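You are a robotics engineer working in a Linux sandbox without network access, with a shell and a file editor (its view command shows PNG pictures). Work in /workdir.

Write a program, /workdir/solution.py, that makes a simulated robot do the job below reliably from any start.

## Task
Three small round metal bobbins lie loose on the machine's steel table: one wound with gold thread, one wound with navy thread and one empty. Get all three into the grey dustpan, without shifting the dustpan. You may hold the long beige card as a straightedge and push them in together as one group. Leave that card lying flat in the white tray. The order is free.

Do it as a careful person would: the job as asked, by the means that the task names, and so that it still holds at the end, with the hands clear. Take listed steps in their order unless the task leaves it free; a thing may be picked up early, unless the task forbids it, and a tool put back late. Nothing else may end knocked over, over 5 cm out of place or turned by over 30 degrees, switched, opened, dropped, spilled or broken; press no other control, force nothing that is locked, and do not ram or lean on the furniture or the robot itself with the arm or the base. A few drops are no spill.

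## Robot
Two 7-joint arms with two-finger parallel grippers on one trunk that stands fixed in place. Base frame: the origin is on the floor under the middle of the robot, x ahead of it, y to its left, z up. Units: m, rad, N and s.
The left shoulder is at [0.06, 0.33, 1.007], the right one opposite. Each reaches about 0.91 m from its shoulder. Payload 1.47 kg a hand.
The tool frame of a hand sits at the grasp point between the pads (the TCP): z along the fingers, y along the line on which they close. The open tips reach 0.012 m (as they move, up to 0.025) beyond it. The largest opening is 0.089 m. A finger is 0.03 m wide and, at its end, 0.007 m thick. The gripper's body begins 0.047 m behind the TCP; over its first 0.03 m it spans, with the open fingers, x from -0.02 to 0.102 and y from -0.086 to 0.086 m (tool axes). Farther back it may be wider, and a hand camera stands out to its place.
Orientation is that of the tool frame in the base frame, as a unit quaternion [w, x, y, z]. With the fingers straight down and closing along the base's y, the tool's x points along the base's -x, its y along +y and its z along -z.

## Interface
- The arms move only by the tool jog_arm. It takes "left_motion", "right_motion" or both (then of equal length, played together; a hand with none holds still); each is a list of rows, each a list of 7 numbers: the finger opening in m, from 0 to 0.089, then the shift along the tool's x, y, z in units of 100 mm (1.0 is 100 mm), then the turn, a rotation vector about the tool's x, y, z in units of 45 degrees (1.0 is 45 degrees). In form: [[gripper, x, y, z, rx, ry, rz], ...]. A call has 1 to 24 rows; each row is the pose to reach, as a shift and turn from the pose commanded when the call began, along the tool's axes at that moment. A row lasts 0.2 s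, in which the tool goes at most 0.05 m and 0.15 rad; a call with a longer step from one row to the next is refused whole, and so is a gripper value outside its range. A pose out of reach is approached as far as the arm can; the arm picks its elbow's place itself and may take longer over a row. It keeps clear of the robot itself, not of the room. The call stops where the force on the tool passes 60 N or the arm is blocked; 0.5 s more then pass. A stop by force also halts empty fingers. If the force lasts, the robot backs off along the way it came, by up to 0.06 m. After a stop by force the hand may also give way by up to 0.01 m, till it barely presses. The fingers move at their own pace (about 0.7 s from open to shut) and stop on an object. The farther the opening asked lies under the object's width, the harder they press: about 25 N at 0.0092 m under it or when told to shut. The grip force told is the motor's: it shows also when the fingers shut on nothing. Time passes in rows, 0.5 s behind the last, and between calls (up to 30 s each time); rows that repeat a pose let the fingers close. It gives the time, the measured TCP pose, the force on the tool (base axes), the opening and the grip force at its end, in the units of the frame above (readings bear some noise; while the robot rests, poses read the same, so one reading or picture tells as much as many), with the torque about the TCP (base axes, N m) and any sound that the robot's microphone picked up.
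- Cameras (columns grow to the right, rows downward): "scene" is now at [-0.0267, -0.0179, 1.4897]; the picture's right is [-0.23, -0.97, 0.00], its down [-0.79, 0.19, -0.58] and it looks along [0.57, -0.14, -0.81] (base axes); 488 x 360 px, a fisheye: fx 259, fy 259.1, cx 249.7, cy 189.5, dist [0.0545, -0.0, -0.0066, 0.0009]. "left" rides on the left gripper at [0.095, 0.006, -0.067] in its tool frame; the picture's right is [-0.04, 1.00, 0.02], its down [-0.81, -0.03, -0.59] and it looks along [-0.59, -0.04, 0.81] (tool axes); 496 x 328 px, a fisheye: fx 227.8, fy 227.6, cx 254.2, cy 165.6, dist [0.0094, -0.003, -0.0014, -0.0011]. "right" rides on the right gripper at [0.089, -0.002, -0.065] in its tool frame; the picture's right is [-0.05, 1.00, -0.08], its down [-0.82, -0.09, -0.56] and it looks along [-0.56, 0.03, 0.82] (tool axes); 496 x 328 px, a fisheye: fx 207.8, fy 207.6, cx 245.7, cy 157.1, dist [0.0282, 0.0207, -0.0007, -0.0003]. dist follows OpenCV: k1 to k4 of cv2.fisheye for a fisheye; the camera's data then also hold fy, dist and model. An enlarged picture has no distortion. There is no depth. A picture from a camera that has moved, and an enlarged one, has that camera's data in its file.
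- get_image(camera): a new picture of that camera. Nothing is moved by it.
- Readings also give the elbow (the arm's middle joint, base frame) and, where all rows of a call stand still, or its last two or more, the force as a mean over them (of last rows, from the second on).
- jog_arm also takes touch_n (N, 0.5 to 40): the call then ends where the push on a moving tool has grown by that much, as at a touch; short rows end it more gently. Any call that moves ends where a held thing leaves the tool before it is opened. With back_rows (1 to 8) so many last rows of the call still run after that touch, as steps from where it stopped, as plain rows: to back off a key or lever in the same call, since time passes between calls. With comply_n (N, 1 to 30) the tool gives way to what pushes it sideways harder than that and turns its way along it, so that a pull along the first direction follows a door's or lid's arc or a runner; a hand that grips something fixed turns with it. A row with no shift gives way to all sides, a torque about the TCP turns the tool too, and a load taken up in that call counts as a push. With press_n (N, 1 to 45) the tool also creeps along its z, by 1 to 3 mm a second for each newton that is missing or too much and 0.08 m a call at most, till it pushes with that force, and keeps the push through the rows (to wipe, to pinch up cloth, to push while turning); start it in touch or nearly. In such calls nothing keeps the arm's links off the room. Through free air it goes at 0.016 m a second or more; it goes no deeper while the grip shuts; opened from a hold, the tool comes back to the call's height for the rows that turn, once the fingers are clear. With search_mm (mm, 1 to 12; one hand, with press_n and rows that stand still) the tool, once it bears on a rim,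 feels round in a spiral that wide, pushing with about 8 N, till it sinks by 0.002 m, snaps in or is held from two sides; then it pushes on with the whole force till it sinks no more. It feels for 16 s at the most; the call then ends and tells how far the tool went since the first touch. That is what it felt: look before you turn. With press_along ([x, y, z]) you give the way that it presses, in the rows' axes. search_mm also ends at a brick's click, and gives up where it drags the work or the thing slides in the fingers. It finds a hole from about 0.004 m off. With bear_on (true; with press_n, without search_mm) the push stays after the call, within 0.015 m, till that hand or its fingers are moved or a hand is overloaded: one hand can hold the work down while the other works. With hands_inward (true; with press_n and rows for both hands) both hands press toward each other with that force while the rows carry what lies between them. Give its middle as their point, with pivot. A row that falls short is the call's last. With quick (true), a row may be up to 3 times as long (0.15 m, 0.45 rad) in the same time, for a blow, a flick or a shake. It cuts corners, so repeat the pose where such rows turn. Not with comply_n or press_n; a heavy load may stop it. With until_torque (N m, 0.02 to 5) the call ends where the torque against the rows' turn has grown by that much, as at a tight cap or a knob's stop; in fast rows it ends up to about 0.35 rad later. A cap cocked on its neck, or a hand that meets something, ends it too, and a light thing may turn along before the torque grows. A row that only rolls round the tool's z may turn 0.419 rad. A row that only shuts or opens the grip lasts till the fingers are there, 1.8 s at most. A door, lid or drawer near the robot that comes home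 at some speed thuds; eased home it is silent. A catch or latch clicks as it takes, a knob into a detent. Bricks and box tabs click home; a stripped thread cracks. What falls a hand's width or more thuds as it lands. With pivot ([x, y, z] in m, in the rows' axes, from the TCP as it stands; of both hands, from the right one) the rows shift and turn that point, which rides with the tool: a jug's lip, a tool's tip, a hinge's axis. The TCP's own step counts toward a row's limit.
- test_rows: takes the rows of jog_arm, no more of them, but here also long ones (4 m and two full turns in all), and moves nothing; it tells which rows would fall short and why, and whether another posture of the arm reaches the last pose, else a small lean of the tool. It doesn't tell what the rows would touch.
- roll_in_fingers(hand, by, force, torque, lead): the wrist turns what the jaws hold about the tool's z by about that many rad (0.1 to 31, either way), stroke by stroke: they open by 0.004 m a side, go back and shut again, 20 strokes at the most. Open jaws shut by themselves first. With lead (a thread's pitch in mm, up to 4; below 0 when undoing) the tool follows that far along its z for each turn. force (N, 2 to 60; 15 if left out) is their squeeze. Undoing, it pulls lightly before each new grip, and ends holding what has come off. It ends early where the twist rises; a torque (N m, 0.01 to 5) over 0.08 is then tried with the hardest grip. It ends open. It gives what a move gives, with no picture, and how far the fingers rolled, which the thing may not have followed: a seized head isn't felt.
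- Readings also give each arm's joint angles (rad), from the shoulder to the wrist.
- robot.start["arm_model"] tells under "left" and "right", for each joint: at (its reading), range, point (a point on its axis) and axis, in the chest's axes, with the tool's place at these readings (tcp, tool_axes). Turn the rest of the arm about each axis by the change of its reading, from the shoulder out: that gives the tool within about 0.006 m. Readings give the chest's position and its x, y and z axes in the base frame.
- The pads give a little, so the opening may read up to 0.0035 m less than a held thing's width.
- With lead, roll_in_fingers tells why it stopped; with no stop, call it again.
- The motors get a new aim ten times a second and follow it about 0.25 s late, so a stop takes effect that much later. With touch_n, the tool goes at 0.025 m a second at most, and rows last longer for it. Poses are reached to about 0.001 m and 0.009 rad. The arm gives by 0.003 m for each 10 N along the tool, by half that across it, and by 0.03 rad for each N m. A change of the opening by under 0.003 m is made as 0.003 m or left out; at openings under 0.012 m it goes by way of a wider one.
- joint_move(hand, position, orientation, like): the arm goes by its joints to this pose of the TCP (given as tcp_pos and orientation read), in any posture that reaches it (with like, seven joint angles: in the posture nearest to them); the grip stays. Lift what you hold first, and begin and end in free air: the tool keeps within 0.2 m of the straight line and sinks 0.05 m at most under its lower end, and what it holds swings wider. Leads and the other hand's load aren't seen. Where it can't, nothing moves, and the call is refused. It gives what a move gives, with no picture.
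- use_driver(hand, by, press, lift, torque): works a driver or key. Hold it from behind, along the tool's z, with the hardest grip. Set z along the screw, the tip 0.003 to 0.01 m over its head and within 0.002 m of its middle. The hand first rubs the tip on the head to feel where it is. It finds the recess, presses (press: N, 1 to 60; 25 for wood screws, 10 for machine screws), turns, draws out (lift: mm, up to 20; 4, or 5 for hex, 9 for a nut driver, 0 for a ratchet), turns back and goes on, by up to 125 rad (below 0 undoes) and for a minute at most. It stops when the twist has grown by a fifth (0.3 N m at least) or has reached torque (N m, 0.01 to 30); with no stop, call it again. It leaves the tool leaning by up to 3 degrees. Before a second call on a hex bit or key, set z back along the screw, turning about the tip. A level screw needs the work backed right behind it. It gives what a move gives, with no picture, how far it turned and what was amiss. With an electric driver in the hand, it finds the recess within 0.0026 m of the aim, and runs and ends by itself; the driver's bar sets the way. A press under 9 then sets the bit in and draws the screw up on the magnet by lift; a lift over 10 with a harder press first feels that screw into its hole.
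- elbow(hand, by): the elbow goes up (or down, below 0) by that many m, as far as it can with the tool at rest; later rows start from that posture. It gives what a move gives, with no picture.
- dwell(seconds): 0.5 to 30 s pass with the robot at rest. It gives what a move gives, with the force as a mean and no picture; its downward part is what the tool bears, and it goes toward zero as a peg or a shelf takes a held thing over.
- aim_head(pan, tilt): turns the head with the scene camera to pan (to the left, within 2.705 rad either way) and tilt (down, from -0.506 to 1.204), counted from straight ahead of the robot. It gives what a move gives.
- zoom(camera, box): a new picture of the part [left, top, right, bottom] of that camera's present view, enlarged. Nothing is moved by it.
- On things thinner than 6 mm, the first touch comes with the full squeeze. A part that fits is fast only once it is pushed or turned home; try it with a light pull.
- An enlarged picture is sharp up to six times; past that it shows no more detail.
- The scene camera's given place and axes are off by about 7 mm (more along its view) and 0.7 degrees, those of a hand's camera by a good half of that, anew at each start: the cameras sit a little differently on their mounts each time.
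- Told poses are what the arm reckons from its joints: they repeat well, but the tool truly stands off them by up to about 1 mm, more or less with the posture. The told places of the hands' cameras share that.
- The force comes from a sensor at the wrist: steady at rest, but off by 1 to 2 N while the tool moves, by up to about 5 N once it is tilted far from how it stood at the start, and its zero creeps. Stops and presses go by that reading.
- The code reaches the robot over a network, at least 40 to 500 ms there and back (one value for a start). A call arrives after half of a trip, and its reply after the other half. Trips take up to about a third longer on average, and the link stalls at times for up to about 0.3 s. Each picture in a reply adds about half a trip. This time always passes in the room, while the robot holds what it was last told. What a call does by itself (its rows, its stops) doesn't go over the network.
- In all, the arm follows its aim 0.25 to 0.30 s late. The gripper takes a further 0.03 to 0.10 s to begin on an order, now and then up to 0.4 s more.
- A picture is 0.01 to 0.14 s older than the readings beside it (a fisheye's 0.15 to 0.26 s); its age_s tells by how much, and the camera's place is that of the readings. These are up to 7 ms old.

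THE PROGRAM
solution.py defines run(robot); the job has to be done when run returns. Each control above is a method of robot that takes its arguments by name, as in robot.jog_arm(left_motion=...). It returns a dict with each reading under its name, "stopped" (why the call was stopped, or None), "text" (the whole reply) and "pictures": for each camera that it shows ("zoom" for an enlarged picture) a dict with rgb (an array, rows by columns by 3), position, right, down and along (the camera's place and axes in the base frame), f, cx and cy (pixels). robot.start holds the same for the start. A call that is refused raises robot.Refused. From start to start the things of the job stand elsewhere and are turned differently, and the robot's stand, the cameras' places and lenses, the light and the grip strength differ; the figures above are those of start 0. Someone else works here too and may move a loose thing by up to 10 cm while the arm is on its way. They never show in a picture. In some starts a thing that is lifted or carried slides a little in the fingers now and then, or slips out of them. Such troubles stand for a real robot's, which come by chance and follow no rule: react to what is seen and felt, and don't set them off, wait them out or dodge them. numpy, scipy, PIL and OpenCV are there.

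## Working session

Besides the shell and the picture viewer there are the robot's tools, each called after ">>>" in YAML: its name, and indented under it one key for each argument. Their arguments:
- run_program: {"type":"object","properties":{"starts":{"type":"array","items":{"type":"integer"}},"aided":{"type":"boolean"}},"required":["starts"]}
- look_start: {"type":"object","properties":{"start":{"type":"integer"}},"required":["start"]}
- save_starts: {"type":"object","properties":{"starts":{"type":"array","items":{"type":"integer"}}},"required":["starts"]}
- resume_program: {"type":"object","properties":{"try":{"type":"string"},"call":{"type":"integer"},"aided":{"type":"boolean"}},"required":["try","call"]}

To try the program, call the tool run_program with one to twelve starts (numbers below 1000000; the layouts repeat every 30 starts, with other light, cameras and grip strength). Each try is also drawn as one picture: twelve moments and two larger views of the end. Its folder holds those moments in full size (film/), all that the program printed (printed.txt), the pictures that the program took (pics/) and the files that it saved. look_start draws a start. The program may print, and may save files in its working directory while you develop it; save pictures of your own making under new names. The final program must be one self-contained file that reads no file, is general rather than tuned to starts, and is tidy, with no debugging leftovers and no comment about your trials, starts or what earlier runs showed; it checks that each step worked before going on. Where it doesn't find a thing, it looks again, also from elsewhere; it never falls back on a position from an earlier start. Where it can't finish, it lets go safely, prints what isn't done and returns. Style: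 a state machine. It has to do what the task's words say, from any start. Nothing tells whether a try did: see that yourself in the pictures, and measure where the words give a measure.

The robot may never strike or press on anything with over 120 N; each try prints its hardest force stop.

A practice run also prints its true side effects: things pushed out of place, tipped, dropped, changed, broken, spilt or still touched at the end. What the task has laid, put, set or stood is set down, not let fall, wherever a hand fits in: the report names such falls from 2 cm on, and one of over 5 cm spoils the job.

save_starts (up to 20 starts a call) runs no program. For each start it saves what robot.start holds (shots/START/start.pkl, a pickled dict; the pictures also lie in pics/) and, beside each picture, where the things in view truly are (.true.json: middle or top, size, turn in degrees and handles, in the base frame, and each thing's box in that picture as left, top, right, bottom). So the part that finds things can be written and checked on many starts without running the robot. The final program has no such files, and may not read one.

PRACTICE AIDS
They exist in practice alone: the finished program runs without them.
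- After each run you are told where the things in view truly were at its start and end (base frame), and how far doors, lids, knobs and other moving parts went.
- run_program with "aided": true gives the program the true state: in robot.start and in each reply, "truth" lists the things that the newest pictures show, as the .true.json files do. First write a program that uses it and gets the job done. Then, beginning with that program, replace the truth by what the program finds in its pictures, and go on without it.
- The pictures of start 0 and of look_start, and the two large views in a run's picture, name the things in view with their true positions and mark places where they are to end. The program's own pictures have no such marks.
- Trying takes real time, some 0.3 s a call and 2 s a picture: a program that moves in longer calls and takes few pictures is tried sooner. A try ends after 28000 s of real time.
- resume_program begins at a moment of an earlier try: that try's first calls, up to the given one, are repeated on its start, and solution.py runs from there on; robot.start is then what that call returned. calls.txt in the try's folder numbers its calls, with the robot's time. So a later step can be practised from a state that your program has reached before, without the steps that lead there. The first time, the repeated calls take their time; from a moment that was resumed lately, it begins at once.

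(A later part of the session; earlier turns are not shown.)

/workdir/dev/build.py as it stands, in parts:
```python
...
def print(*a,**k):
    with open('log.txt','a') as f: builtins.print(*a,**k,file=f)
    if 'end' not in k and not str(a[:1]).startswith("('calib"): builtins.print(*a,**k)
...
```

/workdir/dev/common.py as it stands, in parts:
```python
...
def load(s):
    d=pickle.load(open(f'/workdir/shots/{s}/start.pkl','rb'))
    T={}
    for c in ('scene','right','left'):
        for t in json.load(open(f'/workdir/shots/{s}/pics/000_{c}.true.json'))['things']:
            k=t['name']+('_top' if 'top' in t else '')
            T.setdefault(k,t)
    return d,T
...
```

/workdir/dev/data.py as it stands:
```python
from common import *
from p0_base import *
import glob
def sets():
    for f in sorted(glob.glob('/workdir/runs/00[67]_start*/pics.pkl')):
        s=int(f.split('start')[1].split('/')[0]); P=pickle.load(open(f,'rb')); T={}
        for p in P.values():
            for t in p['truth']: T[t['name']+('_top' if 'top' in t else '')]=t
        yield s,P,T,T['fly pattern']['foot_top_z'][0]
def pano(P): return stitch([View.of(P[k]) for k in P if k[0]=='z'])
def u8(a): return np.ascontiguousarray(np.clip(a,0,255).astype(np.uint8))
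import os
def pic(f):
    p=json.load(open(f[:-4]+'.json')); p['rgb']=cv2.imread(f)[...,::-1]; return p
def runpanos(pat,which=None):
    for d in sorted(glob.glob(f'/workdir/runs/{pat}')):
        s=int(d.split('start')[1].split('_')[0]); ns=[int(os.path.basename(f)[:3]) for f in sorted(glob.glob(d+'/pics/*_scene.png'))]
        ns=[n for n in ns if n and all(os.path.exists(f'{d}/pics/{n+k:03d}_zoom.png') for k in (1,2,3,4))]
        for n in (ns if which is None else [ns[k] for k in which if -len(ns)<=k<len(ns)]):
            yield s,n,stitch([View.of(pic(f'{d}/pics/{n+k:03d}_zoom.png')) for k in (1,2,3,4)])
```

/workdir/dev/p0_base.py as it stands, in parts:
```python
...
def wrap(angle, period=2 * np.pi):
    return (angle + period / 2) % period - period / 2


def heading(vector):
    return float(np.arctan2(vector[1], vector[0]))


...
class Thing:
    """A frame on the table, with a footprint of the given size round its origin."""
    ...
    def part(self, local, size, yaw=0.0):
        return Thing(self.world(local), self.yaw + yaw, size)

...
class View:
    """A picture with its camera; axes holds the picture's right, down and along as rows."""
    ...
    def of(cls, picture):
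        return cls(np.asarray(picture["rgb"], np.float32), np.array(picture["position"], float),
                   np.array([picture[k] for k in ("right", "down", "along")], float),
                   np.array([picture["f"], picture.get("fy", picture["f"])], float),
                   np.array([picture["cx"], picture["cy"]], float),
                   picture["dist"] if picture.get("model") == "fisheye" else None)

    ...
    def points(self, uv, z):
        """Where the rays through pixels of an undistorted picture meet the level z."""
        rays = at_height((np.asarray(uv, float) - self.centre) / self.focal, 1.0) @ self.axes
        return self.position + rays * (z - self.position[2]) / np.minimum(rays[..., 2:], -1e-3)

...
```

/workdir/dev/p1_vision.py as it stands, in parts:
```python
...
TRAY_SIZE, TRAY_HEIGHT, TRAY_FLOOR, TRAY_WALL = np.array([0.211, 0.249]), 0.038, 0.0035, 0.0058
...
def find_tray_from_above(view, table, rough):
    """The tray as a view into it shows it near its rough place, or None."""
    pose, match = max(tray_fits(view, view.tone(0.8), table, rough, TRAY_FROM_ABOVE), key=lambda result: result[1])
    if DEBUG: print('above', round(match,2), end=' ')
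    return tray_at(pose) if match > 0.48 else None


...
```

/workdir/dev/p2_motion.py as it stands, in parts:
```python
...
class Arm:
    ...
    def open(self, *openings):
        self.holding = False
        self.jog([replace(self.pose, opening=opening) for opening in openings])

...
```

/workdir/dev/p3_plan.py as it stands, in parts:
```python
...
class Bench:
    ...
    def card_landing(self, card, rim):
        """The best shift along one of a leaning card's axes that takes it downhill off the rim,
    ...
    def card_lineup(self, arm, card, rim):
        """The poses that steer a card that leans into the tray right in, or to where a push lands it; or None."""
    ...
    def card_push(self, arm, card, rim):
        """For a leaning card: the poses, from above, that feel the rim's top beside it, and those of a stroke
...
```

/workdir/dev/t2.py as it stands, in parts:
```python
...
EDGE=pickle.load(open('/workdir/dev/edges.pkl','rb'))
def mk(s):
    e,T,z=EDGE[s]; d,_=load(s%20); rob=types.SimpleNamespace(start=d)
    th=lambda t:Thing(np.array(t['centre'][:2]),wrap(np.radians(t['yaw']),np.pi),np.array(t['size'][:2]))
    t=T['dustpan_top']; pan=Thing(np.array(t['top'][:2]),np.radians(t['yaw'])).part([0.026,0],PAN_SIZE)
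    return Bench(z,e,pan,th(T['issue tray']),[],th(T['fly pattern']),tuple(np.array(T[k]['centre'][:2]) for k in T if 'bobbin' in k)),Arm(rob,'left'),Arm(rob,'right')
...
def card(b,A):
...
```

>>> run_program:
  starts: [14,16,17,18,19,20,21,23,24,26,27,29]

```text
start 14: the program ran to its end; ended at 679 s after 304 calls; force stops 0; side effects: none; picture: runs/022_start14/film.png
truly, at the start (base frame, m): full gold bobbin middle [0.678, -0.068, 0.929], turned -42.0 degrees; dustpan top [0.592, -0.236, 0.929], turned 83.0 degrees; empty bobbin middle [0.601, 0.076, 0.929], turned -90.0 degrees; full navy bobbin middle [0.535, 0.191, 0.929], turned -53.0 degrees; fly pattern middle [0.548, 0.006, 0.925], turned -98.0 degrees; issue tray top [0.506, 0.346, 0.927], turned 2.0 degrees; issue tray middle [0.506, 0.346, 0.944], turned 2.0 degrees; dustpan middle [0.587, -0.274, 0.956], turned 83.0 degrees
truly, at the end (base frame, m): dustpan top [0.592, -0.236, 0.929], turned 83.0 degrees; empty bobbin middle [0.535, -0.238, 0.933], turned -90.0 degrees; full navy bobbin middle [0.592, -0.245, 0.933], turned -53.0 degrees; fly pattern middle [0.495, 0.149, 0.949], turned 155.0 degrees; issue tray top [0.506, 0.346, 0.927], turned 2.0 degrees; issue tray middle [0.506, 0.346, 0.944], turned 2.0 degrees
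truly, parts that move: second pocket setter folder slides from 0 (shut) to 100 (open) mm: -0 at the start, -0 to -0 on the way, -0 at the end; second pocket setter start button slides from 0 (shut) to 5 (open) mm: -0 at the start, -0 to -0 on the way, -0 at the end
SLIDE_CARD: the fingers didn't get down astride the card
LAY_CARD: practice release
MEASURE_CARD: the card isn't where it was seen
MEASURE_CARD: the card isn't where it was seen
MEASURE_CARD: the card isn't where it was seen
MEASURE_CARD: the card isn't where it was seen
MEASURE_CARD: the card isn't where it was seen
MEASURE_CARD: the card isn't where it was seen
MEASURE_CARD: the card isn't where it was seen
MEASURE_CARD: the card isn't where it was seen
Not done: the card wasn't seen lying flat in the tray.

start 16: the program ran to its end; ended at 320 s after 173 calls; force stops 0; side effects: none; picture: runs/022_start16/film.png
truly, at the start (base frame, m): full gold bobbin middle [0.495, -0.145, 0.929], turned -17.0 degrees; dustpan top [0.587, -0.49, 0.929], turned -88.0 degrees; empty bobbin middle [0.536, -0.187, 0.929], turned -39.0 degrees; full navy bobbin middle [0.601, 0.14, 0.929], turned 171.0 degrees; fly pattern middle [0.508, 0.011, 0.925], turned 180.0 degrees; issue tray top [0.519, 0.289, 0.927], turned -175.0 degrees; issue tray middle [0.519, 0.289, 0.942], turned -175.0 degrees
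truly, at the end (base frame, m): full gold bobbin middle [0.641, -0.47, 0.933], turned -27.0 degrees; dustpan top [0.587, -0.49, 0.929], turned -89.0 degrees; empty bobbin middle [0.534, -0.475, 0.933], turned -39.0 degrees; full navy bobbin middle [0.59, -0.466, 0.932], turned 168.0 degrees; fly pattern middle [0.488, 0.279, 0.928], turned -172.0 degrees; issue tray top [0.518, 0.29, 0.927], turned -176.0 degrees; dustpan middle [0.586, -0.452, 0.955], turned -89.0 degrees
truly, parts that move: second pocket setter folder slides from 0 (shut) to 100 (open) mm: -0 at the start, -0 to -0 on the way, -0 at the end; second pocket setter start button slides from 0 (shut) to 5 (open) mm: -0 at the start, -0 to -0 on the way, -0 at the end; second pocket setter emergency stop slides from 0 (shut) to 13 (open) mm: 0 at the start, 0 to 0 on the way, 0 at the end; second pocket setter cupboard door turns from 0 (shut) to 100 (open) degrees: 0 at the start, 0 to 0 on the way, 0 at the end
LAY_CARD: practice release
Done: the three bobbins are in the dustpan and the card lies flat in the tray.

start 17: the program ran to its end; ended at 357 s after 169 calls; force stops 0; side effects: none; picture: runs/022_start17/film.png
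truly, at the start (base frame, m): full gold bobbin middle [0.535, 0.077, 0.927], turned 53.0 degrees; dustpan top [0.543, -0.365, 0.926], turned 105.0 degrees; empty bobbin middle [0.485, -0.085, 0.927], turned 107.0 degrees; full navy bobbin middle [0.545, -0.11, 0.927], turned 68.0 degrees; fly pattern middle [0.532, -0.029, 0.923], turned 101.0 degrees; issue tray top [0.465, 0.297, 0.925], turned -161.0 degrees; issue tray middle [0.465, 0.297, 0.941], turned -161.0 degrees; dustpan middle [0.553, -0.401, 0.953], turned 105.0 degrees
truly, at the end (base frame, m): full gold bobbin middle [0.544, -0.38, 0.93], turned -17.0 degrees; dustpan top [0.543, -0.365, 0.926], turned 105.0 degrees; empty bobbin middle [0.491, -0.392, 0.93], turned 107.0 degrees; full navy bobbin middle [0.595, -0.361, 0.93], turned 68.0 degrees; fly pattern middle [0.443, 0.267, 0.926], turned -172.0 degrees; issue tray top [0.465, 0.297, 0.925], turned -161.0 degrees; issue tray middle [0.465, 0.297, 0.941], turned -161.0 degrees; dustpan middle [0.553, -0.401, 0.953], turned 105.0 degrees
truly, parts that move: second pocket setter folder slides from 0 (shut) to 100 (open) mm: -0 at the start, -0 to -0 on the way, -0 at the end; second pocket setter start button slides from 0 (shut) to 5 (open) mm: -0 at the start, -0 to -0 on the way, -0 at the end; second pocket setter emergency stop slides from 0 (shut) to 13 (open) mm: 0 at the start, 0 to 0 on the way, 0 at the end; second pocket setter cupboard door turns from 0 (shut) to 100 (open) degrees: 0 at the start, 0 to 0 on the way, 0 at the end
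LAY_CARD: practice release
PUSH_CARD_OFF_RIM: the fingers met something as they pushed the card
Done: the three bobbins are in the dustpan and the card lies flat in the tray.

start 18: the program ran to its end; ended at 320 s after 167 calls; force stops 0; side effects: none; picture: runs/022_start18/film.png
truly, at the start (base frame, m): full gold bobbin middle [0.525, -0.18, 0.929], turned 0.0 degrees; dustpan top [0.482, -0.389, 0.929], turned 83.0 degrees; empty bobbin middle [0.438, -0.204, 0.929], turned -94.0 degrees; full navy bobbin middle [0.575, -0.184, 0.929], turned -21.0 degrees; fly pattern middle [0.517, -0.084, 0.925], turned -90.0 degrees; issue tray top [0.529, 0.202, 0.927], turned 1.0 degrees; issue tray middle [0.529, 0.202, 0.943], turned 1.0 degrees; dustpan middle [0.478, -0.427, 0.956], turned 83.0 degrees
truly, at the end (base frame, m): full gold bobbin middle [0.425, -0.387, 0.933], turned -40.0 degrees; dustpan top [0.482, -0.389, 0.929], turned 83.0 degrees; empty bobbin middle [0.534, -0.402, 0.933], turned -94.0 degrees; full navy bobbin middle [0.481, -0.394, 0.933], turned -21.0 degrees; fly pattern middle [0.503, 0.187, 0.929], turned 5.0 degrees; issue tray top [0.529, 0.202, 0.927], turned 1.0 degrees; dustpan middle [0.478, -0.427, 0.956], turned 83.0 degrees
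truly, parts that move: second pocket setter folder slides from 0 (shut) to 100 (open) mm: -0 at the start, -0 to -0 on the way, -0 at the end; second pocket setter start button slides from 0 (shut) to 5 (open) mm: -0 at the start, -0 to -0 on the way, -0 at the end
LAY_CARD: practice release
Done: the three bobbins are in the dustpan and the card lies flat in the tray.

start 19: the program ran to its end; ended at 348 s after 195 calls; force stops 0; side effects: none; picture: runs/022_start19/film.png
truly, at the start (base frame, m): full gold bobbin middle [0.569, 0.145, 0.924], turned 65.0 degrees; dustpan top [0.55, -0.255, 0.923], turned 95.0 degrees; empty bobbin middle [0.538, 0.09, 0.924], turned -155.0 degrees; full navy bobbin middle [0.501, 0.139, 0.924], turned -138.0 degrees; fly pattern middle [0.453, 0.064, 0.92], turned 7.0 degrees; issue tray top [0.464, 0.339, 0.921], turned 3.0 degrees; issue tray middle [0.464, 0.339, 0.937], turned 3.0 degrees; dustpan middle [0.553, -0.293, 0.95], turned 95.0 degrees
truly, at the end (base frame, m): full gold bobbin middle [0.552, -0.27, 0.927], turned 65.0 degrees; dustpan top [0.551, -0.255, 0.923], turned 95.0 degrees; empty bobbin middle [0.608, -0.263, 0.927], turned -155.0 degrees; full navy bobbin middle [0.499, -0.273, 0.927], turned -178.0 degrees; fly pattern middle [0.499, 0.343, 0.923], turned -3.0 degrees; issue tray top [0.465, 0.339, 0.921], turned 3.0 degrees; issue tray middle [0.465, 0.339, 0.937], turned 3.0 degrees
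truly, parts that move: second pocket setter folder slides from 0 (shut) to 100 (open) mm: -0 at the start, -0 to -0 on the way, -0 at the end; second pocket setter start button slides from 0 (shut) to 5 (open) mm: -0 at the start, -0 to -0 on the way, -0 at the end
LAY_CARD: practice release
Done: the three bobbins are in the dustpan and the card lies flat in the tray.

start 20: the program ran to its end; ended at 436 s after 207 calls; force stops 0; side effects: none; picture: runs/022_start20/film.png
truly, at the start (base frame, m): full gold bobbin middle [0.592, 0.061, 0.918], turned 33.0 degrees; dustpan top [0.58, -0.274, 0.917], turned 79.0 degrees; empty bobbin middle [0.498, -0.067, 0.918], turned -171.0 degrees; full navy bobbin middle [0.568, -0.04, 0.918], turned -150.0 degrees; fly pattern middle [0.529, 0.063, 0.914], turned -4.0 degrees; issue tray top [0.574, 0.299, 0.915], turned 78.0 degrees; issue tray middle [0.574, 0.299, 0.931], turned 78.0 degrees; dustpan middle [0.573, -0.311, 0.944], turned 79.0 degrees
truly, at the end (base frame, m): full gold bobbin middle [0.578, -0.275, 0.921], turned 33.0 degrees; dustpan top [0.58, -0.274, 0.917], turned 79.0 degrees; full navy bobbin middle [0.525, -0.267, 0.921], turned -150.0 degrees; fly pattern middle [0.581, 0.335, 0.917], turned 74.0 degrees; issue tray top [0.574, 0.299, 0.915], turned 78.0 degrees
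truly, parts that move: second pocket setter folder slides from 0 (shut) to 100 (open) mm: -0 at the start, -0 to -0 on the way, -0 at the end; second pocket setter start button slides from 0 (shut) to 5 (open) mm: -0 at the start, -0 to -0 on the way, -0 at the end
LAY_CARD: practice release
Done: the three bobbins are in the dustpan and the card lies flat in the tray.

start 21: the program ran to its end; ended at 590 s after 314 calls; force stops 0; side effects: panel was pushed out of place; picture: runs/022_start21/film.png
truly, at the start (base frame, m): full gold bobbin middle [0.561, 0.107, 0.923], turned 136.0 degrees; dustpan top [0.544, -0.293, 0.922], turned 79.0 degrees; empty bobbin middle [0.458, 0.113, 0.923], turned 75.0 degrees; full navy bobbin middle [0.667, -0.103, 0.923], turned 78.0 degrees; fly pattern middle [0.499, -0.024, 0.919], turned -158.0 degrees; issue tray top [0.535, 0.275, 0.921], turned 2.0 degrees; dustpan middle [0.537, -0.33, 0.949], turned 79.0 degrees; issue tray middle [0.535, 0.275, 0.936], turned 2.0 degrees
truly, at the end (base frame, m): full gold bobbin middle [0.491, -0.295, 0.927], turned 139.0 degrees; dustpan top [0.544, -0.293, 0.922], turned 79.0 degrees; empty bobbin middle [0.545, -0.305, 0.927], turned 75.0 degrees; full navy bobbin middle [0.596, -0.313, 0.927], turned 39.0 degrees; fly pattern middle [0.538, 0.256, 0.94], turned -174.0 degrees; issue tray top [0.55, 0.279, 0.921], turned 7.0 degrees
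truly, parts that move: second pocket setter folder slides from 0 (shut) to 100 (open) mm: -0 at the start, -0 to -0 on the way, -0 at the end; second pocket setter start button slides from 0 (shut) to 5 (open) mm: -0 at the start, -0 to -0 on the way, -0 at the end; second pocket setter emergency stop slides from 0 (shut) to 13 (open) mm: 0 at the start, 0 to 0 on the way, 0 at the end
LAY_CARD: practice release
CHECK_CARD: the tray isn't where it was seen
CHECK_CARD: the tray isn't where it was seen
CHECK_CARD: the tray isn't where it was seen
CHECK_CARD: the tray isn't where it was seen
CHECK_CARD: the tray isn't where it was seen
CHECK_CARD: the tray isn't where it was seen
CHECK_CARD: the tray isn't where it was seen
Not done: the card wasn't seen lying flat in the tray.

start 23: the program ran to its end; ended at 565 s after 305 calls; force stops 0; side effects: none; picture: runs/022_start23/film.png
truly, at the start (base frame, m): full gold bobbin middle [0.63, 0.207, 0.916], turned -33.0 degrees; dustpan top [0.616, -0.208, 0.916], turned 89.0 degrees; empty bobbin middle [0.674, -0.008, 0.916], turned -179.0 degrees; full navy bobbin middle [0.718, 0.058, 0.916], turned 102.0 degrees; fly pattern middle [0.529, 0.099, 0.912], turned 47.0 degrees; issue tray top [0.547, 0.361, 0.914], turned 2.0 degrees; dustpan middle [0.615, -0.246, 0.942], turned 89.0 degrees; issue tray middle [0.547, 0.361, 0.93], turned 2.0 degrees
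truly, at the end (base frame, m): full gold bobbin middle [0.616, -0.213, 0.92], turned -34.0 degrees; dustpan top [0.617, -0.208, 0.916], turned 89.0 degrees; full navy bobbin middle [0.558, -0.213, 0.92], turned 104.0 degrees; fly pattern middle [0.587, 0.36, 0.915], turned -1.0 degrees; issue tray top [0.547, 0.361, 0.914], turned 2.0 degrees
truly, parts that move: second pocket setter folder slides from 0 (shut) to 100 (open) mm: -0 at the start, -0 to -0 on the way, -0 at the end; second pocket setter start button slides from 0 (shut) to 5 (open) mm: -0 at the start, -0 to -0 on the way, -0 at the end
LAY_CARD: practice release
PUSH_CARD_OFF_RIM: the fingers met something as they pushed the card
PUSH_CARD_OFF_RIM: the fingers met something as they pushed the card
PUSH_CARD_OFF_RIM: the fingers met something as they pushed the card
PUSH_CARD_OFF_RIM: the fingers met something as they pushed the card
Done: the three bobbins are in the dustpan and the card lies flat in the tray.

start 24: the program ran to its end; ended at 392 s after 202 calls; force stops 0; side effects: none; picture: runs/022_start24/film.png
truly, at the start (base frame, m): full gold bobbin middle [0.562, -0.19, 0.917], turned -18.0 degrees; dustpan top [0.566, -0.402, 0.917], turned 85.0 degrees; empty bobbin middle [0.637, -0.181, 0.917], turned -119.0 degrees; full navy bobbin middle [0.457, -0.171, 0.917], turned -155.0 degrees; fly pattern middle [0.504, -0.039, 0.913], turned -55.0 degrees; issue tray top [0.551, 0.195, 0.915], turned -90.0 degrees; issue tray middle [0.551, 0.195, 0.931], turned -90.0 degrees; dustpan middle [0.563, -0.439, 0.943], turned 85.0 degrees
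truly, at the end (base frame, m): full gold bobbin middle [0.619, -0.413, 0.921], turned -98.0 degrees; dustpan top [0.566, -0.402, 0.917], turned 85.0 degrees; empty bobbin middle [0.509, -0.4, 0.921], turned -160.0 degrees; full navy bobbin middle [0.563, -0.408, 0.921], turned -155.0 degrees; fly pattern middle [0.566, 0.18, 0.916], turned 50.0 degrees; issue tray top [0.551, 0.195, 0.915], turned -90.0 degrees; dustpan middle [0.563, -0.439, 0.943], turned 85.0 degrees
truly, parts that move: second pocket setter folder slides from 0 (shut) to 100 (open) mm: -0 at the start, -0 to -0 on the way, -0 at the end; second pocket setter start button slides from 0 (shut) to 5 (open) mm: -0 at the start, -0 to -0 on the way, -0 at the end; second pocket setter emergency stop slides from 0 (shut) to 13 (open) mm: 0 at the start, 0 to 0 on the way, 0 at the end
LAY_CARD: practice release
Done: the three bobbins are in the dustpan and the card lies flat in the tray.

start 26: the program ran to its end; ended at 492 s after 228 calls; force stops 0; side effects: none; picture: runs/022_start26/film.png
truly, at the start (base frame, m): full gold bobbin middle [0.63, 0.133, 0.931], turned 156.0 degrees; dustpan top [0.612, -0.288, 0.93], turned 91.0 degrees; empty bobbin middle [0.523, -0.035, 0.931], turned 136.0 degrees; full navy bobbin middle [0.667, 0.093, 0.931], turned -15.0 degrees; fly pattern middle [0.554, 0.092, 0.927], turned -179.0 degrees; issue tray top [0.533, 0.345, 0.929], turned 13.0 degrees; dustpan middle [0.613, -0.326, 0.957], turned 91.0 degrees; issue tray middle [0.533, 0.345, 0.945], turned 13.0 degrees
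truly, at the end (base frame, m): full gold bobbin middle [0.611, -0.296, 0.934], turned 114.0 degrees; dustpan top [0.612, -0.29, 0.93], turned 91.0 degrees; full navy bobbin middle [0.554, -0.293, 0.935], turned -18.0 degrees; fly pattern middle [0.575, 0.357, 0.93], turned -166.0 degrees; issue tray top [0.533, 0.345, 0.929], turned 13.0 degrees; issue tray middle [0.533, 0.345, 0.945], turned 13.0 degrees
truly, parts that move: second pocket setter folder slides from 0 (shut) to 100 (open) mm: -0 at the start, -0 to -0 on the way, -0 at the end; second pocket setter start button slides from 0 (shut) to 5 (open) mm: -0 at the start, -0 to -0 on the way, -0 at the end; second pocket setter emergency stop slides from 0 (shut) to 13 (open) mm: 0 at the start, 0 to 0 on the way, 0 at the end
LAY_CARD: practice release
Done: the three bobbins are in the dustpan and the card lies flat in the tray.

start 27: the program ran to its end; ended at 383 s after 185 calls; force stops 0; side effects: none; picture: runs/022_start27/film.png
truly, at the start (base frame, m): full gold bobbin middle [0.71, -0.148, 0.934], turned -28.0 degrees; dustpan top [0.561, -0.311, 0.934], turned 105.0 degrees; empty bobbin middle [0.789, -0.111, 0.934], turned -60.0 degrees; full navy bobbin middle [0.7, -0.078, 0.934], turned -136.0 degrees; fly pattern middle [0.61, 0.047, 0.93], turned -120.0 degrees; issue tray top [0.606, 0.306, 0.932], turned -10.0 degrees; issue tray middle [0.606, 0.306, 0.947], turned -10.0 degrees
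truly, at the end (base frame, m): full gold bobbin middle [0.618, -0.306, 0.938], turned -67.0 degrees; dustpan top [0.562, -0.311, 0.934], turned 105.0 degrees; empty bobbin middle [0.565, -0.321, 0.938], turned -98.0 degrees; full navy bobbin middle [0.516, -0.337, 0.938], turned 146.0 degrees; fly pattern middle [0.616, 0.288, 0.934], turned -161.0 degrees; issue tray top [0.606, 0.306, 0.932], turned -10.0 degrees
truly, parts that move: second pocket setter folder slides from 0 (shut) to 100 (open) mm: -0 at the start, -0 to -0 on the way, -0 at the end
LAY_CARD: practice release
Done: the three bobbins are in the dustpan and the card lies flat in the tray.

start 29: the program ran to its end; ended at 390 s after 180 calls; force stops 0; side effects: none; picture: runs/022_start29/film.png
truly, at the start (base frame, m): full gold bobbin middle [0.571, 0.087, 0.927], turned 127.0 degrees; dustpan top [0.543, -0.289, 0.927], turned 95.0 degrees; empty bobbin middle [0.459, -0.087, 0.927], turned -165.0 degrees; full navy bobbin middle [0.635, -0.021, 0.927], turned -68.0 degrees; fly pattern middle [0.475, 0.015, 0.923], turned -148.0 degrees; issue tray top [0.499, 0.325, 0.925], turned 2.0 degrees; issue tray middle [0.499, 0.325, 0.941], turned 2.0 degrees; dustpan middle [0.546, -0.327, 0.954], turned 95.0 degrees
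truly, at the end (base frame, m): full gold bobbin middle [0.548, -0.294, 0.931], turned 132.0 degrees; dustpan top [0.543, -0.289, 0.927], turned 95.0 degrees; empty bobbin middle [0.598, -0.29, 0.931], turned -96.0 degrees; full navy bobbin middle [0.493, -0.3, 0.931], turned -109.0 degrees; fly pattern middle [0.468, 0.306, 0.927], turned -166.0 degrees; issue tray top [0.499, 0.325, 0.925], turned 2.0 degrees; issue tray middle [0.499, 0.325, 0.941], turned 2.0 degrees
truly, parts that move: second pocket setter folder slides from 0 (shut) to 100 (open) mm: -0 at the start, -0 to -0 on the way, -0 at the end; second pocket setter start button slides from 0 (shut) to 5 (open) mm: -0 at the start, -0 to -0 on the way, -0 at the end; second pocket setter emergency stop slides from 0 (shut) to 13 (open) mm: 0 at the start, 0 to 0 on the way, 0 at the end
LAY_CARD: practice release
PUSH_CARD_OFF_RIM: the fingers met something as they pushed the card
Done: the three bobbins are in the dustpan and the card lies flat in the tray.
```

```bash
cd /workdir && cat > dev/lg.sh <<'EOF'
#!/bin/bash
# usage: lg.sh RUN FROM_PATTERN [N]
sed -n "/$2/,\$p" /workdir/runs/$1/log.txt | grep -v '^$' | grep -v '^LET_GO' | grep -v '^SURVEY' | sed 's/array//g; s/np.float64//g' | cut -c1-${4:-220} | head -${3:-14}
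EOF
chmod +x dev/lg.sh; for s in 14 21 23; do echo "== $s"; dev/lg.sh 022_start$s RELEASE 14; done
```

```text
== 14
LAY_CARD @351.5 RELEASE 14 [9, 10, 11, 12, 13, 14, 15, 16, 17, 18] LAY_CARD: practice release
CHECK_CARD @365.5 above 0.62 
SEARCH @376.4 (40, 534, -238) (23, 591, -245) (20, 644, -247) 
MEASURE_CARD @385.6 MEASURE_CARD: the card isn't where it was seen
CHECK_CARD @403.6 above 0.62 
SEARCH @414.3 (37, 534, -238) (22, 591, -245) (19, 644, -247) 
MEASURE_CARD @423.6 MEASURE_CARD: the card isn't where it was seen
CHECK_CARD @442.7 above 0.62 
SEARCH @453.6 (42, 534, -238) (23, 591, -245) (22, 644, -247) 
MEASURE_CARD @462.2 MEASURE_CARD: the card isn't where it was seen
CHECK_CARD @482.2 above 0.61 
SEARCH @493.0 (37, 534, -238) (20, 591, -245) (18, 644, -247) (4, 496, -421) 
MEASURE_CARD @501.5 MEASURE_CARD: the card isn't where it was seen
CHECK_CARD @520.6 above 0.62 
== 21
LAY_CARD @277.2 RELEASE 17 [7, 8, 9, 10, 11, 12, 13, 14, 15, 16, 17, 18] LAY_CARD: practice release
CHECK_CARD @290.5 above 0.62 gap 0.0497 
INSPECT_RIM @299.7 lean [(([0.519, 0.225]), 27, None, (0.12)), (([0.524, 0.231]), 29, 92, (0.008))] 
LINE_UP_CARD @303.5 
CHECK_CARD @329.3 above 0.65 gap 0.0363 
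INSPECT_RIM @338.1 lean [(([0.549, 0.239]), 27, None, (0.114)), (([0.55 , 0.245]), 27, 93, (0.005))] 
LINE_UP_CARD @340.4 
CHECK_CARD @363.8 above 0.64 gap 0.0349 
INSPECT_RIM @373.0 lean [(([0.556, 0.239]), 32, None, (0.114)), (([0.556, 0.245]), 32, 93, (0.005))] 
LINE_UP_CARD @375.7 way 2 0.016 
CHECK_CARD @406.1 above 0.47 above 0.48 gap -0.0144 
INSPECT_RIM @419.4 lean [(([0.527, 0.28 ]), 47, None, (0.405)), (([0.534, 0.28 ]), 46, 367, (0.374))] 
LINE_UP_CARD @422.9 way 2 0.019 
CHECK_CARD @447.2 above 0.46 above 0.45 above 0.45 CHECK_CARD: the tray isn't where it was seen
== 23
LAY_CARD @291.9 RELEASE 12 [10, 11, 12, 13, 14, 15, 16, 17, 18, 19] LAY_CARD: practice release
CHECK_CARD @305.7 above 0.59 gap 0.1005 
INSPECT_RIM @313.5 lean [(([0.519, 0.196]), 22, None, (0.144)), (([0.531, 0.186]), 18, -88, (0.03))] 
PUSH_CARD_OFF_RIM @316.1 rim 38.0 PUSH_CARD_OFF_RIM: the fingers met something as they pushed the card
CHECK_CARD @341.6 above 0.66 
INSPECT_RIM @350.3 lean [(([0.536, 0.153]), 21, None, (0.137)), (([0.545, 0.145]), 18, -88, (0.021))] 
PUSH_CARD_OFF_RIM @353.3 rim 38.2 PUSH_CARD_OFF_RIM: the fingers met something as they pushed the card
CHECK_CARD @375.4 above 0.65 
INSPECT_RIM @383.4 lean [(([0.535, 0.152]), 20, None, (0.131)), (([0.543, 0.144]), 17, -88, (0.022))] 
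PUSH_CARD_OFF_RIM @386.3 rim 37.6 PUSH_CARD_OFF_RIM: the fingers met something as they pushed the card
CHECK_CARD @409.6 above 0.66 
INSPECT_RIM @418.5 lean [(([0.534, 0.151]), 20, None, (0.133)), (([0.542, 0.143]), 17, -88, (0.017))] 
PUSH_CARD_OFF_RIM @421.3 rim 38.1 PUSH_CARD_OFF_RIM: the fingers met something as they pushed the card
MEASURE_CARD @444.7 agree [ 1.5 -0.5] above 0.66 at [ 92.9 129.5] 11.2 [0.0639 0.1932] 
```

View /workdir/runs/022_start21/film.png

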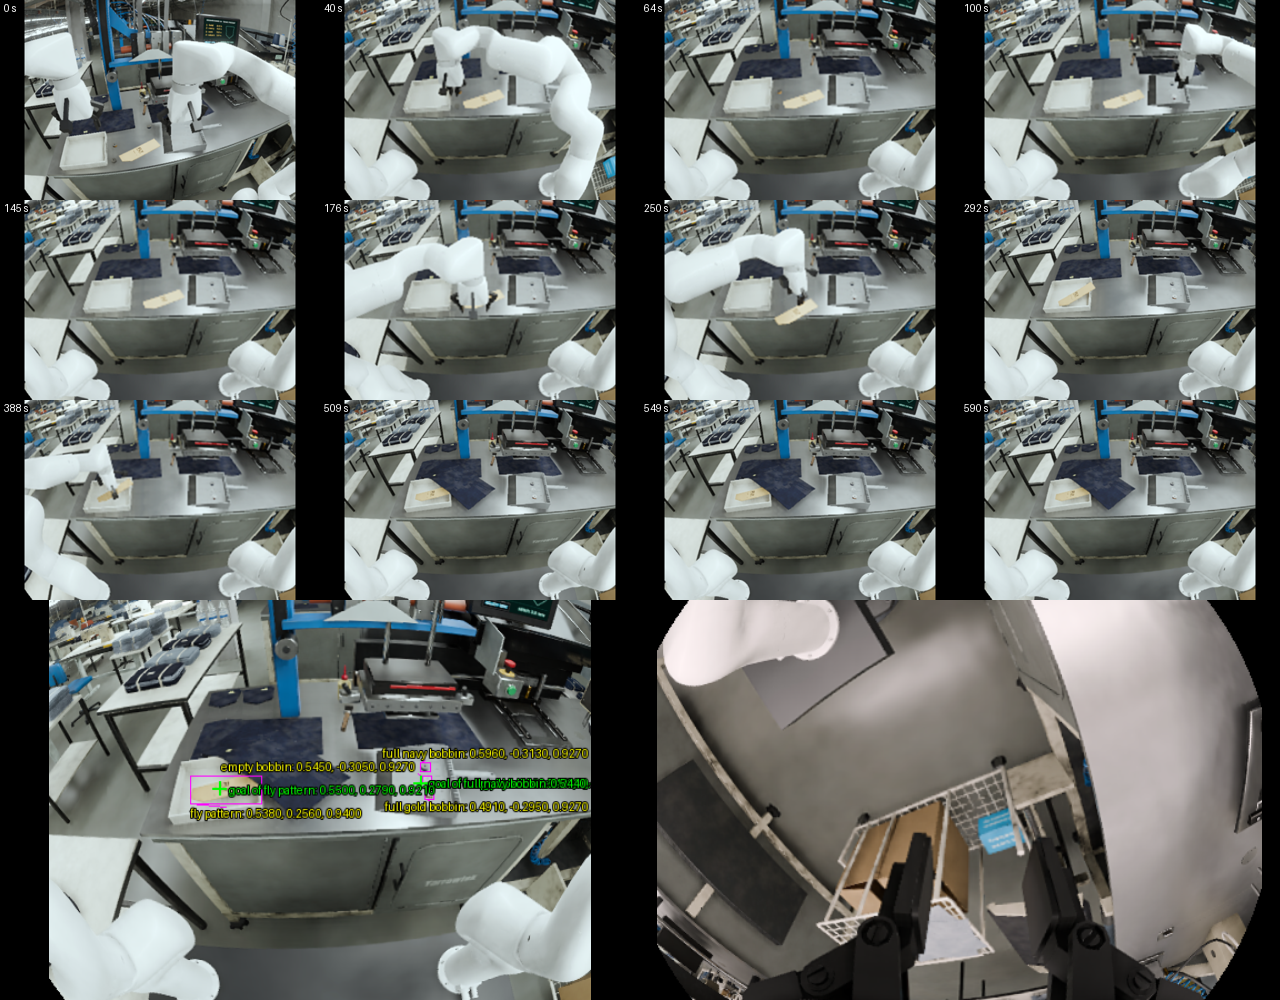

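```bash
cd /workdir && awk '$2>298 && $2<425' runs/022_start21/calls.txt | grep -v zoom | tr '\n' ';'; echo; ls runs/022_start21/pics | grep png | sed -n 135,215p | tr '\n' ' '; ls runs/022_start21/film; python3 - <<'EOF'
import json,glob
for f in glob.glob('/workdir/shots/1/pics/*scene*.true.json'):
    d=json.load(open(f))
    for t in (d if isinstance(d,list) else d['things']): print(t)
EOF
```

```text
147 299.7 s joint_move;149 303.5 s joint_move;151 309.3 s joint_move;152 310.9 s jog_arm;153 315.6 s jog_arm;154 321.2 s jog_arm;155 324.2 s jog_arm;156 325.5 s jog_arm;157 326.7 s jog_arm;158 329.3 s joint_move;159 330.5 s aim_head;160 330.7 s get_image;165 338.1 s joint_move;167 340.4 s joint_move;169 345.2 s joint_move;170 346.8 s jog_arm;171 351.5 s jog_arm;172 357.1 s jog_arm;173 358.6 s jog_arm;174 360.0 s jog_arm;175 361.4 s jog_arm;176 363.8 s joint_move;177 365.0 s aim_head;178 365.2 s get_image;183 373.0 s joint_move;185 375.7 s joint_move;187 380.4 s joint_move;188 381.7 s joint_move;189 383.4 s jog_arm;190 388.2 s jog_arm;191 393.8 s jog_arm;192 399.3 s jog_arm;193 400.7 s jog_arm;194 402.0 s jog_arm;195 403.2 s jog_arm;196 406.1 s joint_move;197 407.3 s aim_head;198 407.6 s get_image;203 416.4 s joint_move;205 419.4 s joint_move;207 422.9 s joint_move;
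344_scene.png 345_zoom.png 346_zoom.png 347_zoom.png 348_zoom.png 00_0s.png
01_40s.png
02_64s.png
03_100s.png
04_145s.png
05_176s.png
06_250s.png
07_292s.png
08_388s.png
09_509s.png
10_549s.png
11_590s.png
{'name': 'full gold bobbin', 'centre': [0.628, 0.013, 0.932], 'size': [0.026, 0.025, 0.011], 'yaw': 51.0, 'tilt': 0, 'foot_top_z': [0.926, 0.937], 'box': [323, 70, 332, 78]}
{'name': 'dustpan', 'top': [0.52, -0.251, 0.931], 'size': [0.143, 0.202], 'yaw': 99.0}
{'name': 'empty bobbin', 'centre': [0.499, 0.116, 0.932], 'size': [0.026, 0.025, 0.011], 'yaw': 123.0, 'tilt': 0, 'foot_top_z': [0.926, 0.937], 'box': [280, 85, 290, 95]}
{'name': 'full navy bobbin', 'centre': [0.497, -0.006, 0.932], 'size': [0.026, 0.025, 0.011], 'yaw': 159.0, 'tilt': 0, 'foot_top_z': [0.926, 0.937], 'box': [319, 99, 330, 109]}
{'name': 'fly pattern', 'centre': [0.442, 0.107, 0.928], 'size': [0.065, 0.198, 0.003], 'yaw': 1.0, 'tilt': 0, 'foot_top_z': [0.926, 0.929], 'box': [245, 88, 316, 126]}
{'name': 'issue tray', 'top': [0.488, 0.38, 0.929], 'size': [0.198, 0.236], 'yaw': -1.0}
{'name': 'dustpan', 'centre': [0.526, -0.289, 0.958], 'size': [0.343, 0.245, 0.064], 'yaw': 99.0, 'tilt': 0, 'foot_top_z': [0.926, 0.99], 'handles': [[0.544, -0.406, 0.975]], 'box': [356, 87, 468, 173]}
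{'name': 'issue tray', 'centre': [0.488, 0.38, 0.945], 'size': [0.21, 0.248, 0.038], 'yaw': -1.0, 'tilt': 0, 'foot_top_z': [0.926, 0.964], 'box': [148, 33, 254, 106]}
```

```bash
cd /workdir && ls runs/022_start21/pics | grep png | sed 's/_zoom.png//; s/.png//' | tr '\n' ' '; cat dev/m.py
```

```text
000_left 000_right 000_scene 005_scene 006 007 008 009 019 021 024 026 042_scene 043 044 045 046 050 067_scene 068 069 070 071 074 089_scene 090 091 092 093 097 099 102 104 116 128_scene 129 130 131 132 134 136 140 149_scene 150 151 152 153 155 157 171_scene 172 173 174 175 177 179 191_scene 192 193 194 195 197 199 210_scene 211 212 213 214 216 218 231_scene 232 233 234 235 237 239 241 253_scene 254 255 256 257 259 261 263 266_scene 267 268 269 270 272 274 276 279_scene 280 281 282 283 285 287 289 292_scene 293 294 295 296 298 300 302 305_scene 306 307 308 309 311 313 315 318_scene 319 320 321 322 324 326 328 331_scene 332 333 334 335 337 339 341 344_scene 345 346 347 348 import sys,glob; from common import *
ims=[]
for a in sys.argv[3:]:
    r,ns=a.split(':')
    for n in ns.split(','):
        ims.append(cv2.imread(glob.glob(f'/workdir/runs/{r}*/pics/{int(n):03d}_*.png')[0])[...,::-1])
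mont(ims,int(sys.argv[1]),'/workdir/dev/a.png',float(sys.argv[2]))
```

View /workdir/runs/022_start21/film/08_388s.png

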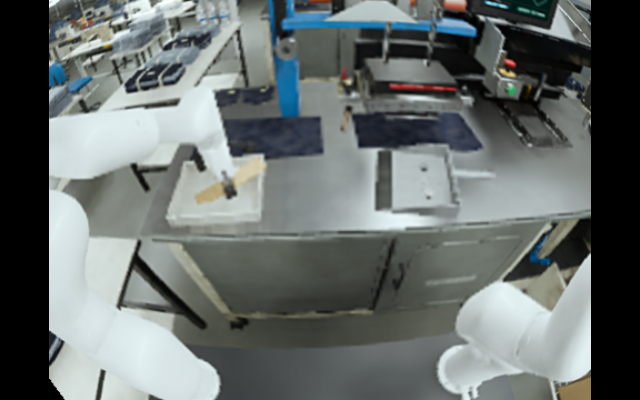

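```bash
cd /workdir/dev && python3 m.py 4 0.5 022_start21:177,197,216,237,179,199,218,241,210,231,253
```

```text
(no output)
```

View /workdir/dev/a.png

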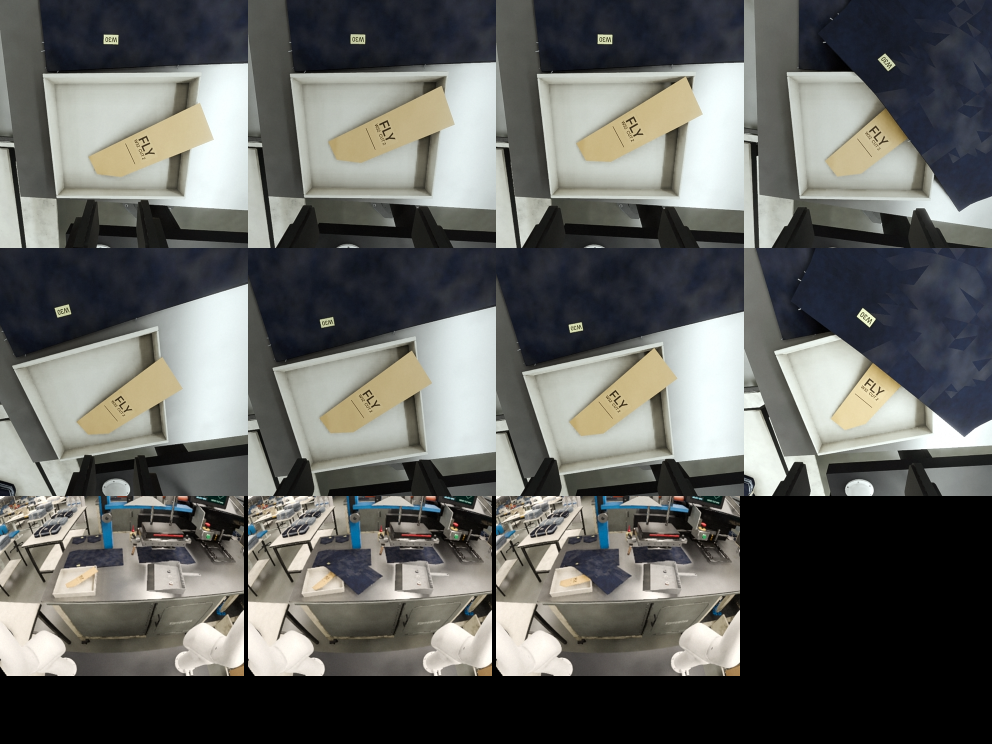

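```bash
cd /workdir/dev && cat common.py | head -40; cat t14.py | head -30; ls ../runs/022_start14/pics | grep png | sed 's/_zoom.png//; s/.png//' | tr '\n' ' ' | cut -c300-700; echo; ls ../runs/022_start23/pics | grep png | sed 's/_zoom.png//; s/.png//' | tr '\n' ' ' | cut -c250-700
```

```text
import pickle, json, numpy as np
def load(s):
    d=pickle.load(open(f'/workdir/shots/{s}/start.pkl','rb'))
    T={}
    for c in ('scene','right','left'):
        for t in json.load(open(f'/workdir/shots/{s}/pics/000_{c}.true.json'))['things']:
            k=t['name']+('_top' if 'top' in t else '')
            T.setdefault(k,t)
    return d,T
import cv2
def project(p, P):
    P=np.asarray(P,float)
    R=np.array([p['right'],p['down'],p['along']],float)
    c=(P-np.asarray(p['position']))@R.T
    fy=p.get('fy',p['f'])
    if p.get('model')=='fisheye':
        r=np.hypot(c[...,0],c[...,1]); th=np.arctan2(r,c[...,2]); k=p['dist']
        td=th*(1+k[0]*th**2+k[1]*th**4+k[2]*th**6+k[3]*th**8)
        s=td/np.maximum(r,1e-9)
        s=np.where(th<1.5,s,1e6)
    else:
        s=np.where(c[...,2]>1e-6,1/np.maximum(c[...,2],1e-6),1e6)
    return np.stack([p['cx']+p['f']*c[...,0]*s,p['cy']+fy*c[...,1]*s],-1)
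def ortho(p,z,x0=0.3,x1=0.95,y0=-0.75,y1=0.65,res=0.002):
    xs=np.arange(x1,x0,-res); ys=np.arange(y1,y0,-res)
    X,Y=np.meshgrid(xs,ys,indexing='ij')
    uv=project(p,np.stack([X,Y,np.full_like(X,z)],-1)).astype(np.float32)
    return cv2.remap(np.ascontiguousarray(p['rgb']),uv[...,0],uv[...,1],cv2.INTER_CUBIC)
def save(n,im): cv2.imwrite(n,im[...,::-1] if im.ndim==3 else im)
def mont(ims,n,fn,size=None):
    H=max(i.shape[0] for i in ims); W=max(i.shape[1] for i in ims)
    rows=(len(ims)+n-1)//n
    o=np.zeros((H*rows,W*n,3),np.uint8)
    for k,i in enumerate(ims):
        if i.ndim==2: i=np.dstack([i]*3)
        o[k//n*H:k//n*H+i.shape[0],k%n*W:k%n*W+i.shape[1]]=i
    if size: o=cv2.resize(o,None,fx=size,fy=size,interpolation=cv2.INTER_AREA if size<1 else cv2.INTER_CUBIC)
    save(fn,o)
from t2 import *
import p1_vision,re
p1_vision.DEBUG=True
for r,ns,tray,size,tr in (('019_start98',(150,152,170,187),38,(0.072,0.2035),'.633 .173 52'),('019_start66',(191,193,210,225),36,(0.07,0.1925),''),('018_start65',(183,185,200),35,(0.0625,0.203),''),('019_start69',(180,),39,(0.064,0.2025),'')):
    z=float(re.search(r'table ([0-9.]+)',open(f'/workdir/runs/{r}/log.txt').read())[1]); b,L,R=mk(tray); b.table=z; b.bobbins=()
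    for n in ns:
        v=View.of(pic(f'/workdir/runs/{r}/pics/{n:03d}_zoom.png')); t0=time.time()
        f=find_leaning_card(v,z,b.tray,np.array(size),Thing(v.points(np.array(v.rgb.shape[1::-1])/2,z)[:2],0,(0.42,0.42)))
        print('\n  ',r,n,round(time.time()-t0,1),end=' ')
        if f and f[1]:
            c=replace(f[0],size=np.array(size)); print(b.leans_in(f[1]),b.card_landing(c,f[1]),bool(b.card_push(L,c,f[1])),end=' '); t0=time.time()
            if b.leans_in(f[1]):
                p=b.card_lineup(L,c,f[1]); print(round(time.time()-t0,1),p and [(q.position[:2].round(3),round(np.degrees(wrap(heading(q.axes[:,1]),np.pi)))) for q in (p[1],p[-1])],end='')
        print()
195_scene 196 197 198 199 201 204 208 210 213_scene 214 215 216 217 219 222 226 228 231_scene 232 233 234 235 237 240 244 246 249_scene 250 251 252 253 255 258 262 264 267_scene 268 269 270 271 273 276 280 282 285_scene 286 287 288 289 291 294 297 300 303_scene 304 305 306 307 309 312 315 318 321_scene 322 323 324 325 327 330 333 335 339_scene 340 341 342 343 

171_scene 172 173 174 175 177 179 193_scene 194 195 196 197 199 201 214_scene 215 216 217 218 220 222 233_scene 234 235 236 237 239 241 252_scene 253 254 255 256 258 260 271_scene 272 273 274 275 277 279 282 291_scene 292 293 294 295 297 299 302 311_scene 312 313 314 315 317 319 327_left 336_scene 337 338 339 340 342 
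```

```bash
cd /workdir/dev && export OMP_NUM_THREADS=1 && python3 m.py 4 0.55 022_start14:201,208,210 022_start23:179,201,222,241,258 && cat > t17.py <<'EOF'
from t2 import *
# height of the label on the cloth stack
A=[];B=[]
for n in (177,179,197,199):
    v=View.of(pic(f'/workdir/runs/022_start21/pics/{n:03d}_zoom.png')); g=v.rgb.mean(-1)
    dark=cv2.blur((g<70).astype(np.float32),(61,61))>0.7
    m=ndimage.binary_fill_holes(ndimage.binary_closing((g>120)&dark,iterations=2)); l,k=ndimage.label(m); i=np.argmax(np.bincount(l.ravel())[1:])+1
    uv=np.array(ndimage.center_of_mass(l==i))[::-1]; d=v.points(uv,0)-v.position; d/=np.linalg.norm(d); P=np.eye(3)-np.outer(d,d); A.append(P);B.append(P@v.position); print(uv,v.position)
print(np.linalg.lstsq(np.vstack(A),np.concatenate(B),rcond=None)[:2], EDGE[51][2], EDGE[51][0])
EOF
python3 t17.py
```

```text
[221.449  78.337] [0.566 0.282 1.221]
[125.536 125.502] [0.635 0.225 1.224]
[219.293  77.921] [0.566 0.281 1.221]
[158.02  148.465] [0.605 0.25  1.24 ]
(array([0.703, 0.304, 0.921]), array([0.])) 0.917 Thing(xy=array([0.399, 0.002]), yaw=0.014998875151850886, size=(0.0, 0.0))
```

View /workdir/dev/a.png

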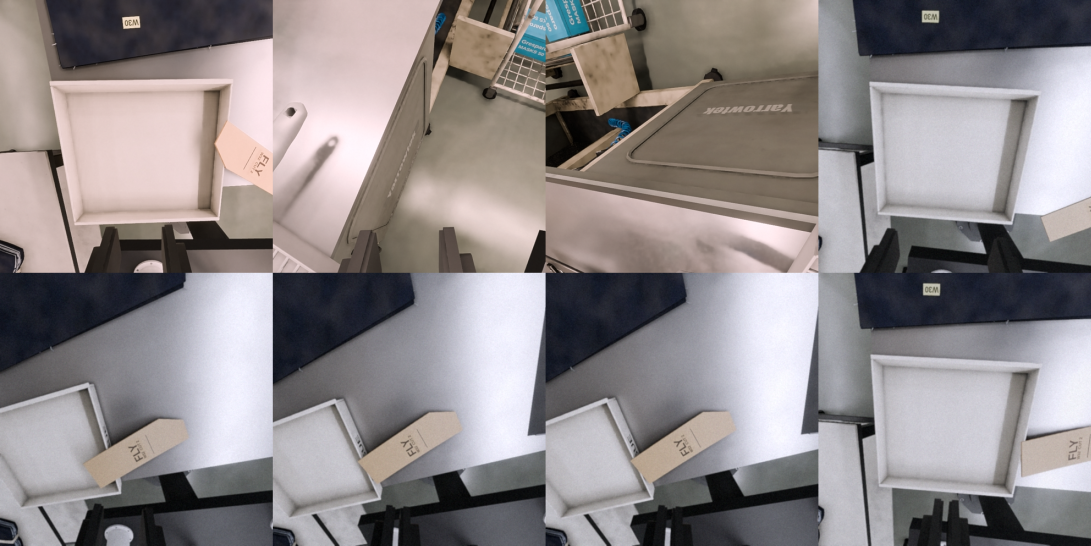

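```bash
cd /workdir/dev && export OMP_NUM_THREADS=1 && cat > t18.py <<'EOF'
from t2 import *
src=open('t16.py').read(); exec(src[:src.index('def one')])
b,L,R=mk(51); b.bobbins=(); print(b.tray,b.card.size)
for n,xy,a in ((177,(0.524,0.231),29),(197,(0.55,0.245),27),(216,(0.556,0.245),32)):
    v=View.of(pic(f'/workdir/runs/022_start21/pics/{n:03d}_zoom.png')); b.tray=find_tray_from_above(v,0.9175,b.tray); print(b.tray)
    c=Thing(np.array(xy),np.radians(a),np.array([0.068,0.213])); rim=b.tray.part([0,-(b.tray.size[1]-TRAY_WALL)/2],(0,0),np.pi/2)
    print(b.card_landing(c,rim),bool(b.card_push(L,c,rim)))
    p=b.card_lineup(L,c,rim); print(p and [(q.position[:2].round(3),round(np.degrees(wrap(heading(q.axes[:,1]),np.pi)))) for q in p])
EOF
python3 t18.py; grep MEASURE ../runs/022_start21/log.txt | head -3
```

```text
Thing(xy=array([0.535, 0.275]), yaw=np.float64(0.03490658503988664), size=array([0.21 , 0.248])) [0.064 0.215]
Thing(xy=array([0.535, 0.28 ]), yaw=np.float64(0.04194295170416362), size=array([0.215, 0.249]))
(np.float64(-0.016349750968652457), array([-0.485,  0.875]), np.float64(0.0600217495453785)) True
[(array([0.539, 0.205]), 29), (array([0.524, 0.231]), 29), (array([0.524, 0.231]), 29), (array([0.524, 0.231]), -9), (array([0.524, 0.231]), 5), (array([0.524, 0.231]), 20), (array([0.524, 0.231]), 6), (array([0.524, 0.231]), -9), (array([0.524, 0.231]), 5)]
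Thing(xy=array([0.535, 0.28 ]), yaw=np.float64(0.04618042253704835), size=array([0.216, 0.249]))
(np.float64(0.0016028417706730582), array([-0.454,  0.891]), np.float64(0.04532341650108099)) True
[(array([0.542, 0.261]), 27), (array([0.528, 0.288]), 27), (array([0.528, 0.288]), 27), (array([0.528, 0.288]), 53), (array([0.528, 0.288]), 39), (array([0.528, 0.288]), 54), (array([0.528, 0.288]), 40), (array([0.528, 0.288]), 25), (array([0.528, 0.288]), 39)]
Thing(xy=array([0.535, 0.28 ]), yaw=np.float64(0.04681479853810466), size=array([0.215, 0.248]))
(np.float64(0.004232416098388305), array([-0.53 ,  0.848]), np.float64(0.04635054648529745)) True
[(array([0.553, 0.25 ]), 32), (array([0.537, 0.276]), 32), (array([0.537, 0.276]), 32), (array([0.537, 0.276]), 58), (array([0.537, 0.276]), 44), (array([0.537, 0.276]), 59), (array([0.537, 0.276]), 45), (array([0.537, 0.276]), 30), (array([0.537, 0.276]), 44)]
MEASURE_CARD @144.8 way 2 0.07 calib left [495.6 -23.7   0.4  -4.6   0.1] [-0.2 -0.4  0.4  0.1 -0.3  0.3]
MEASURE_CARD @221.2 agree [ 1.2 -0.6] above 0.69 at [34.7 25.5] 32.0 [0.0654 0.2169] 
MEASURE_CARD @253.6 agree [-0.1 -0. ] above 0.7 at [19.8 16.2] 32.1 [0.0652 0.2166] 
```

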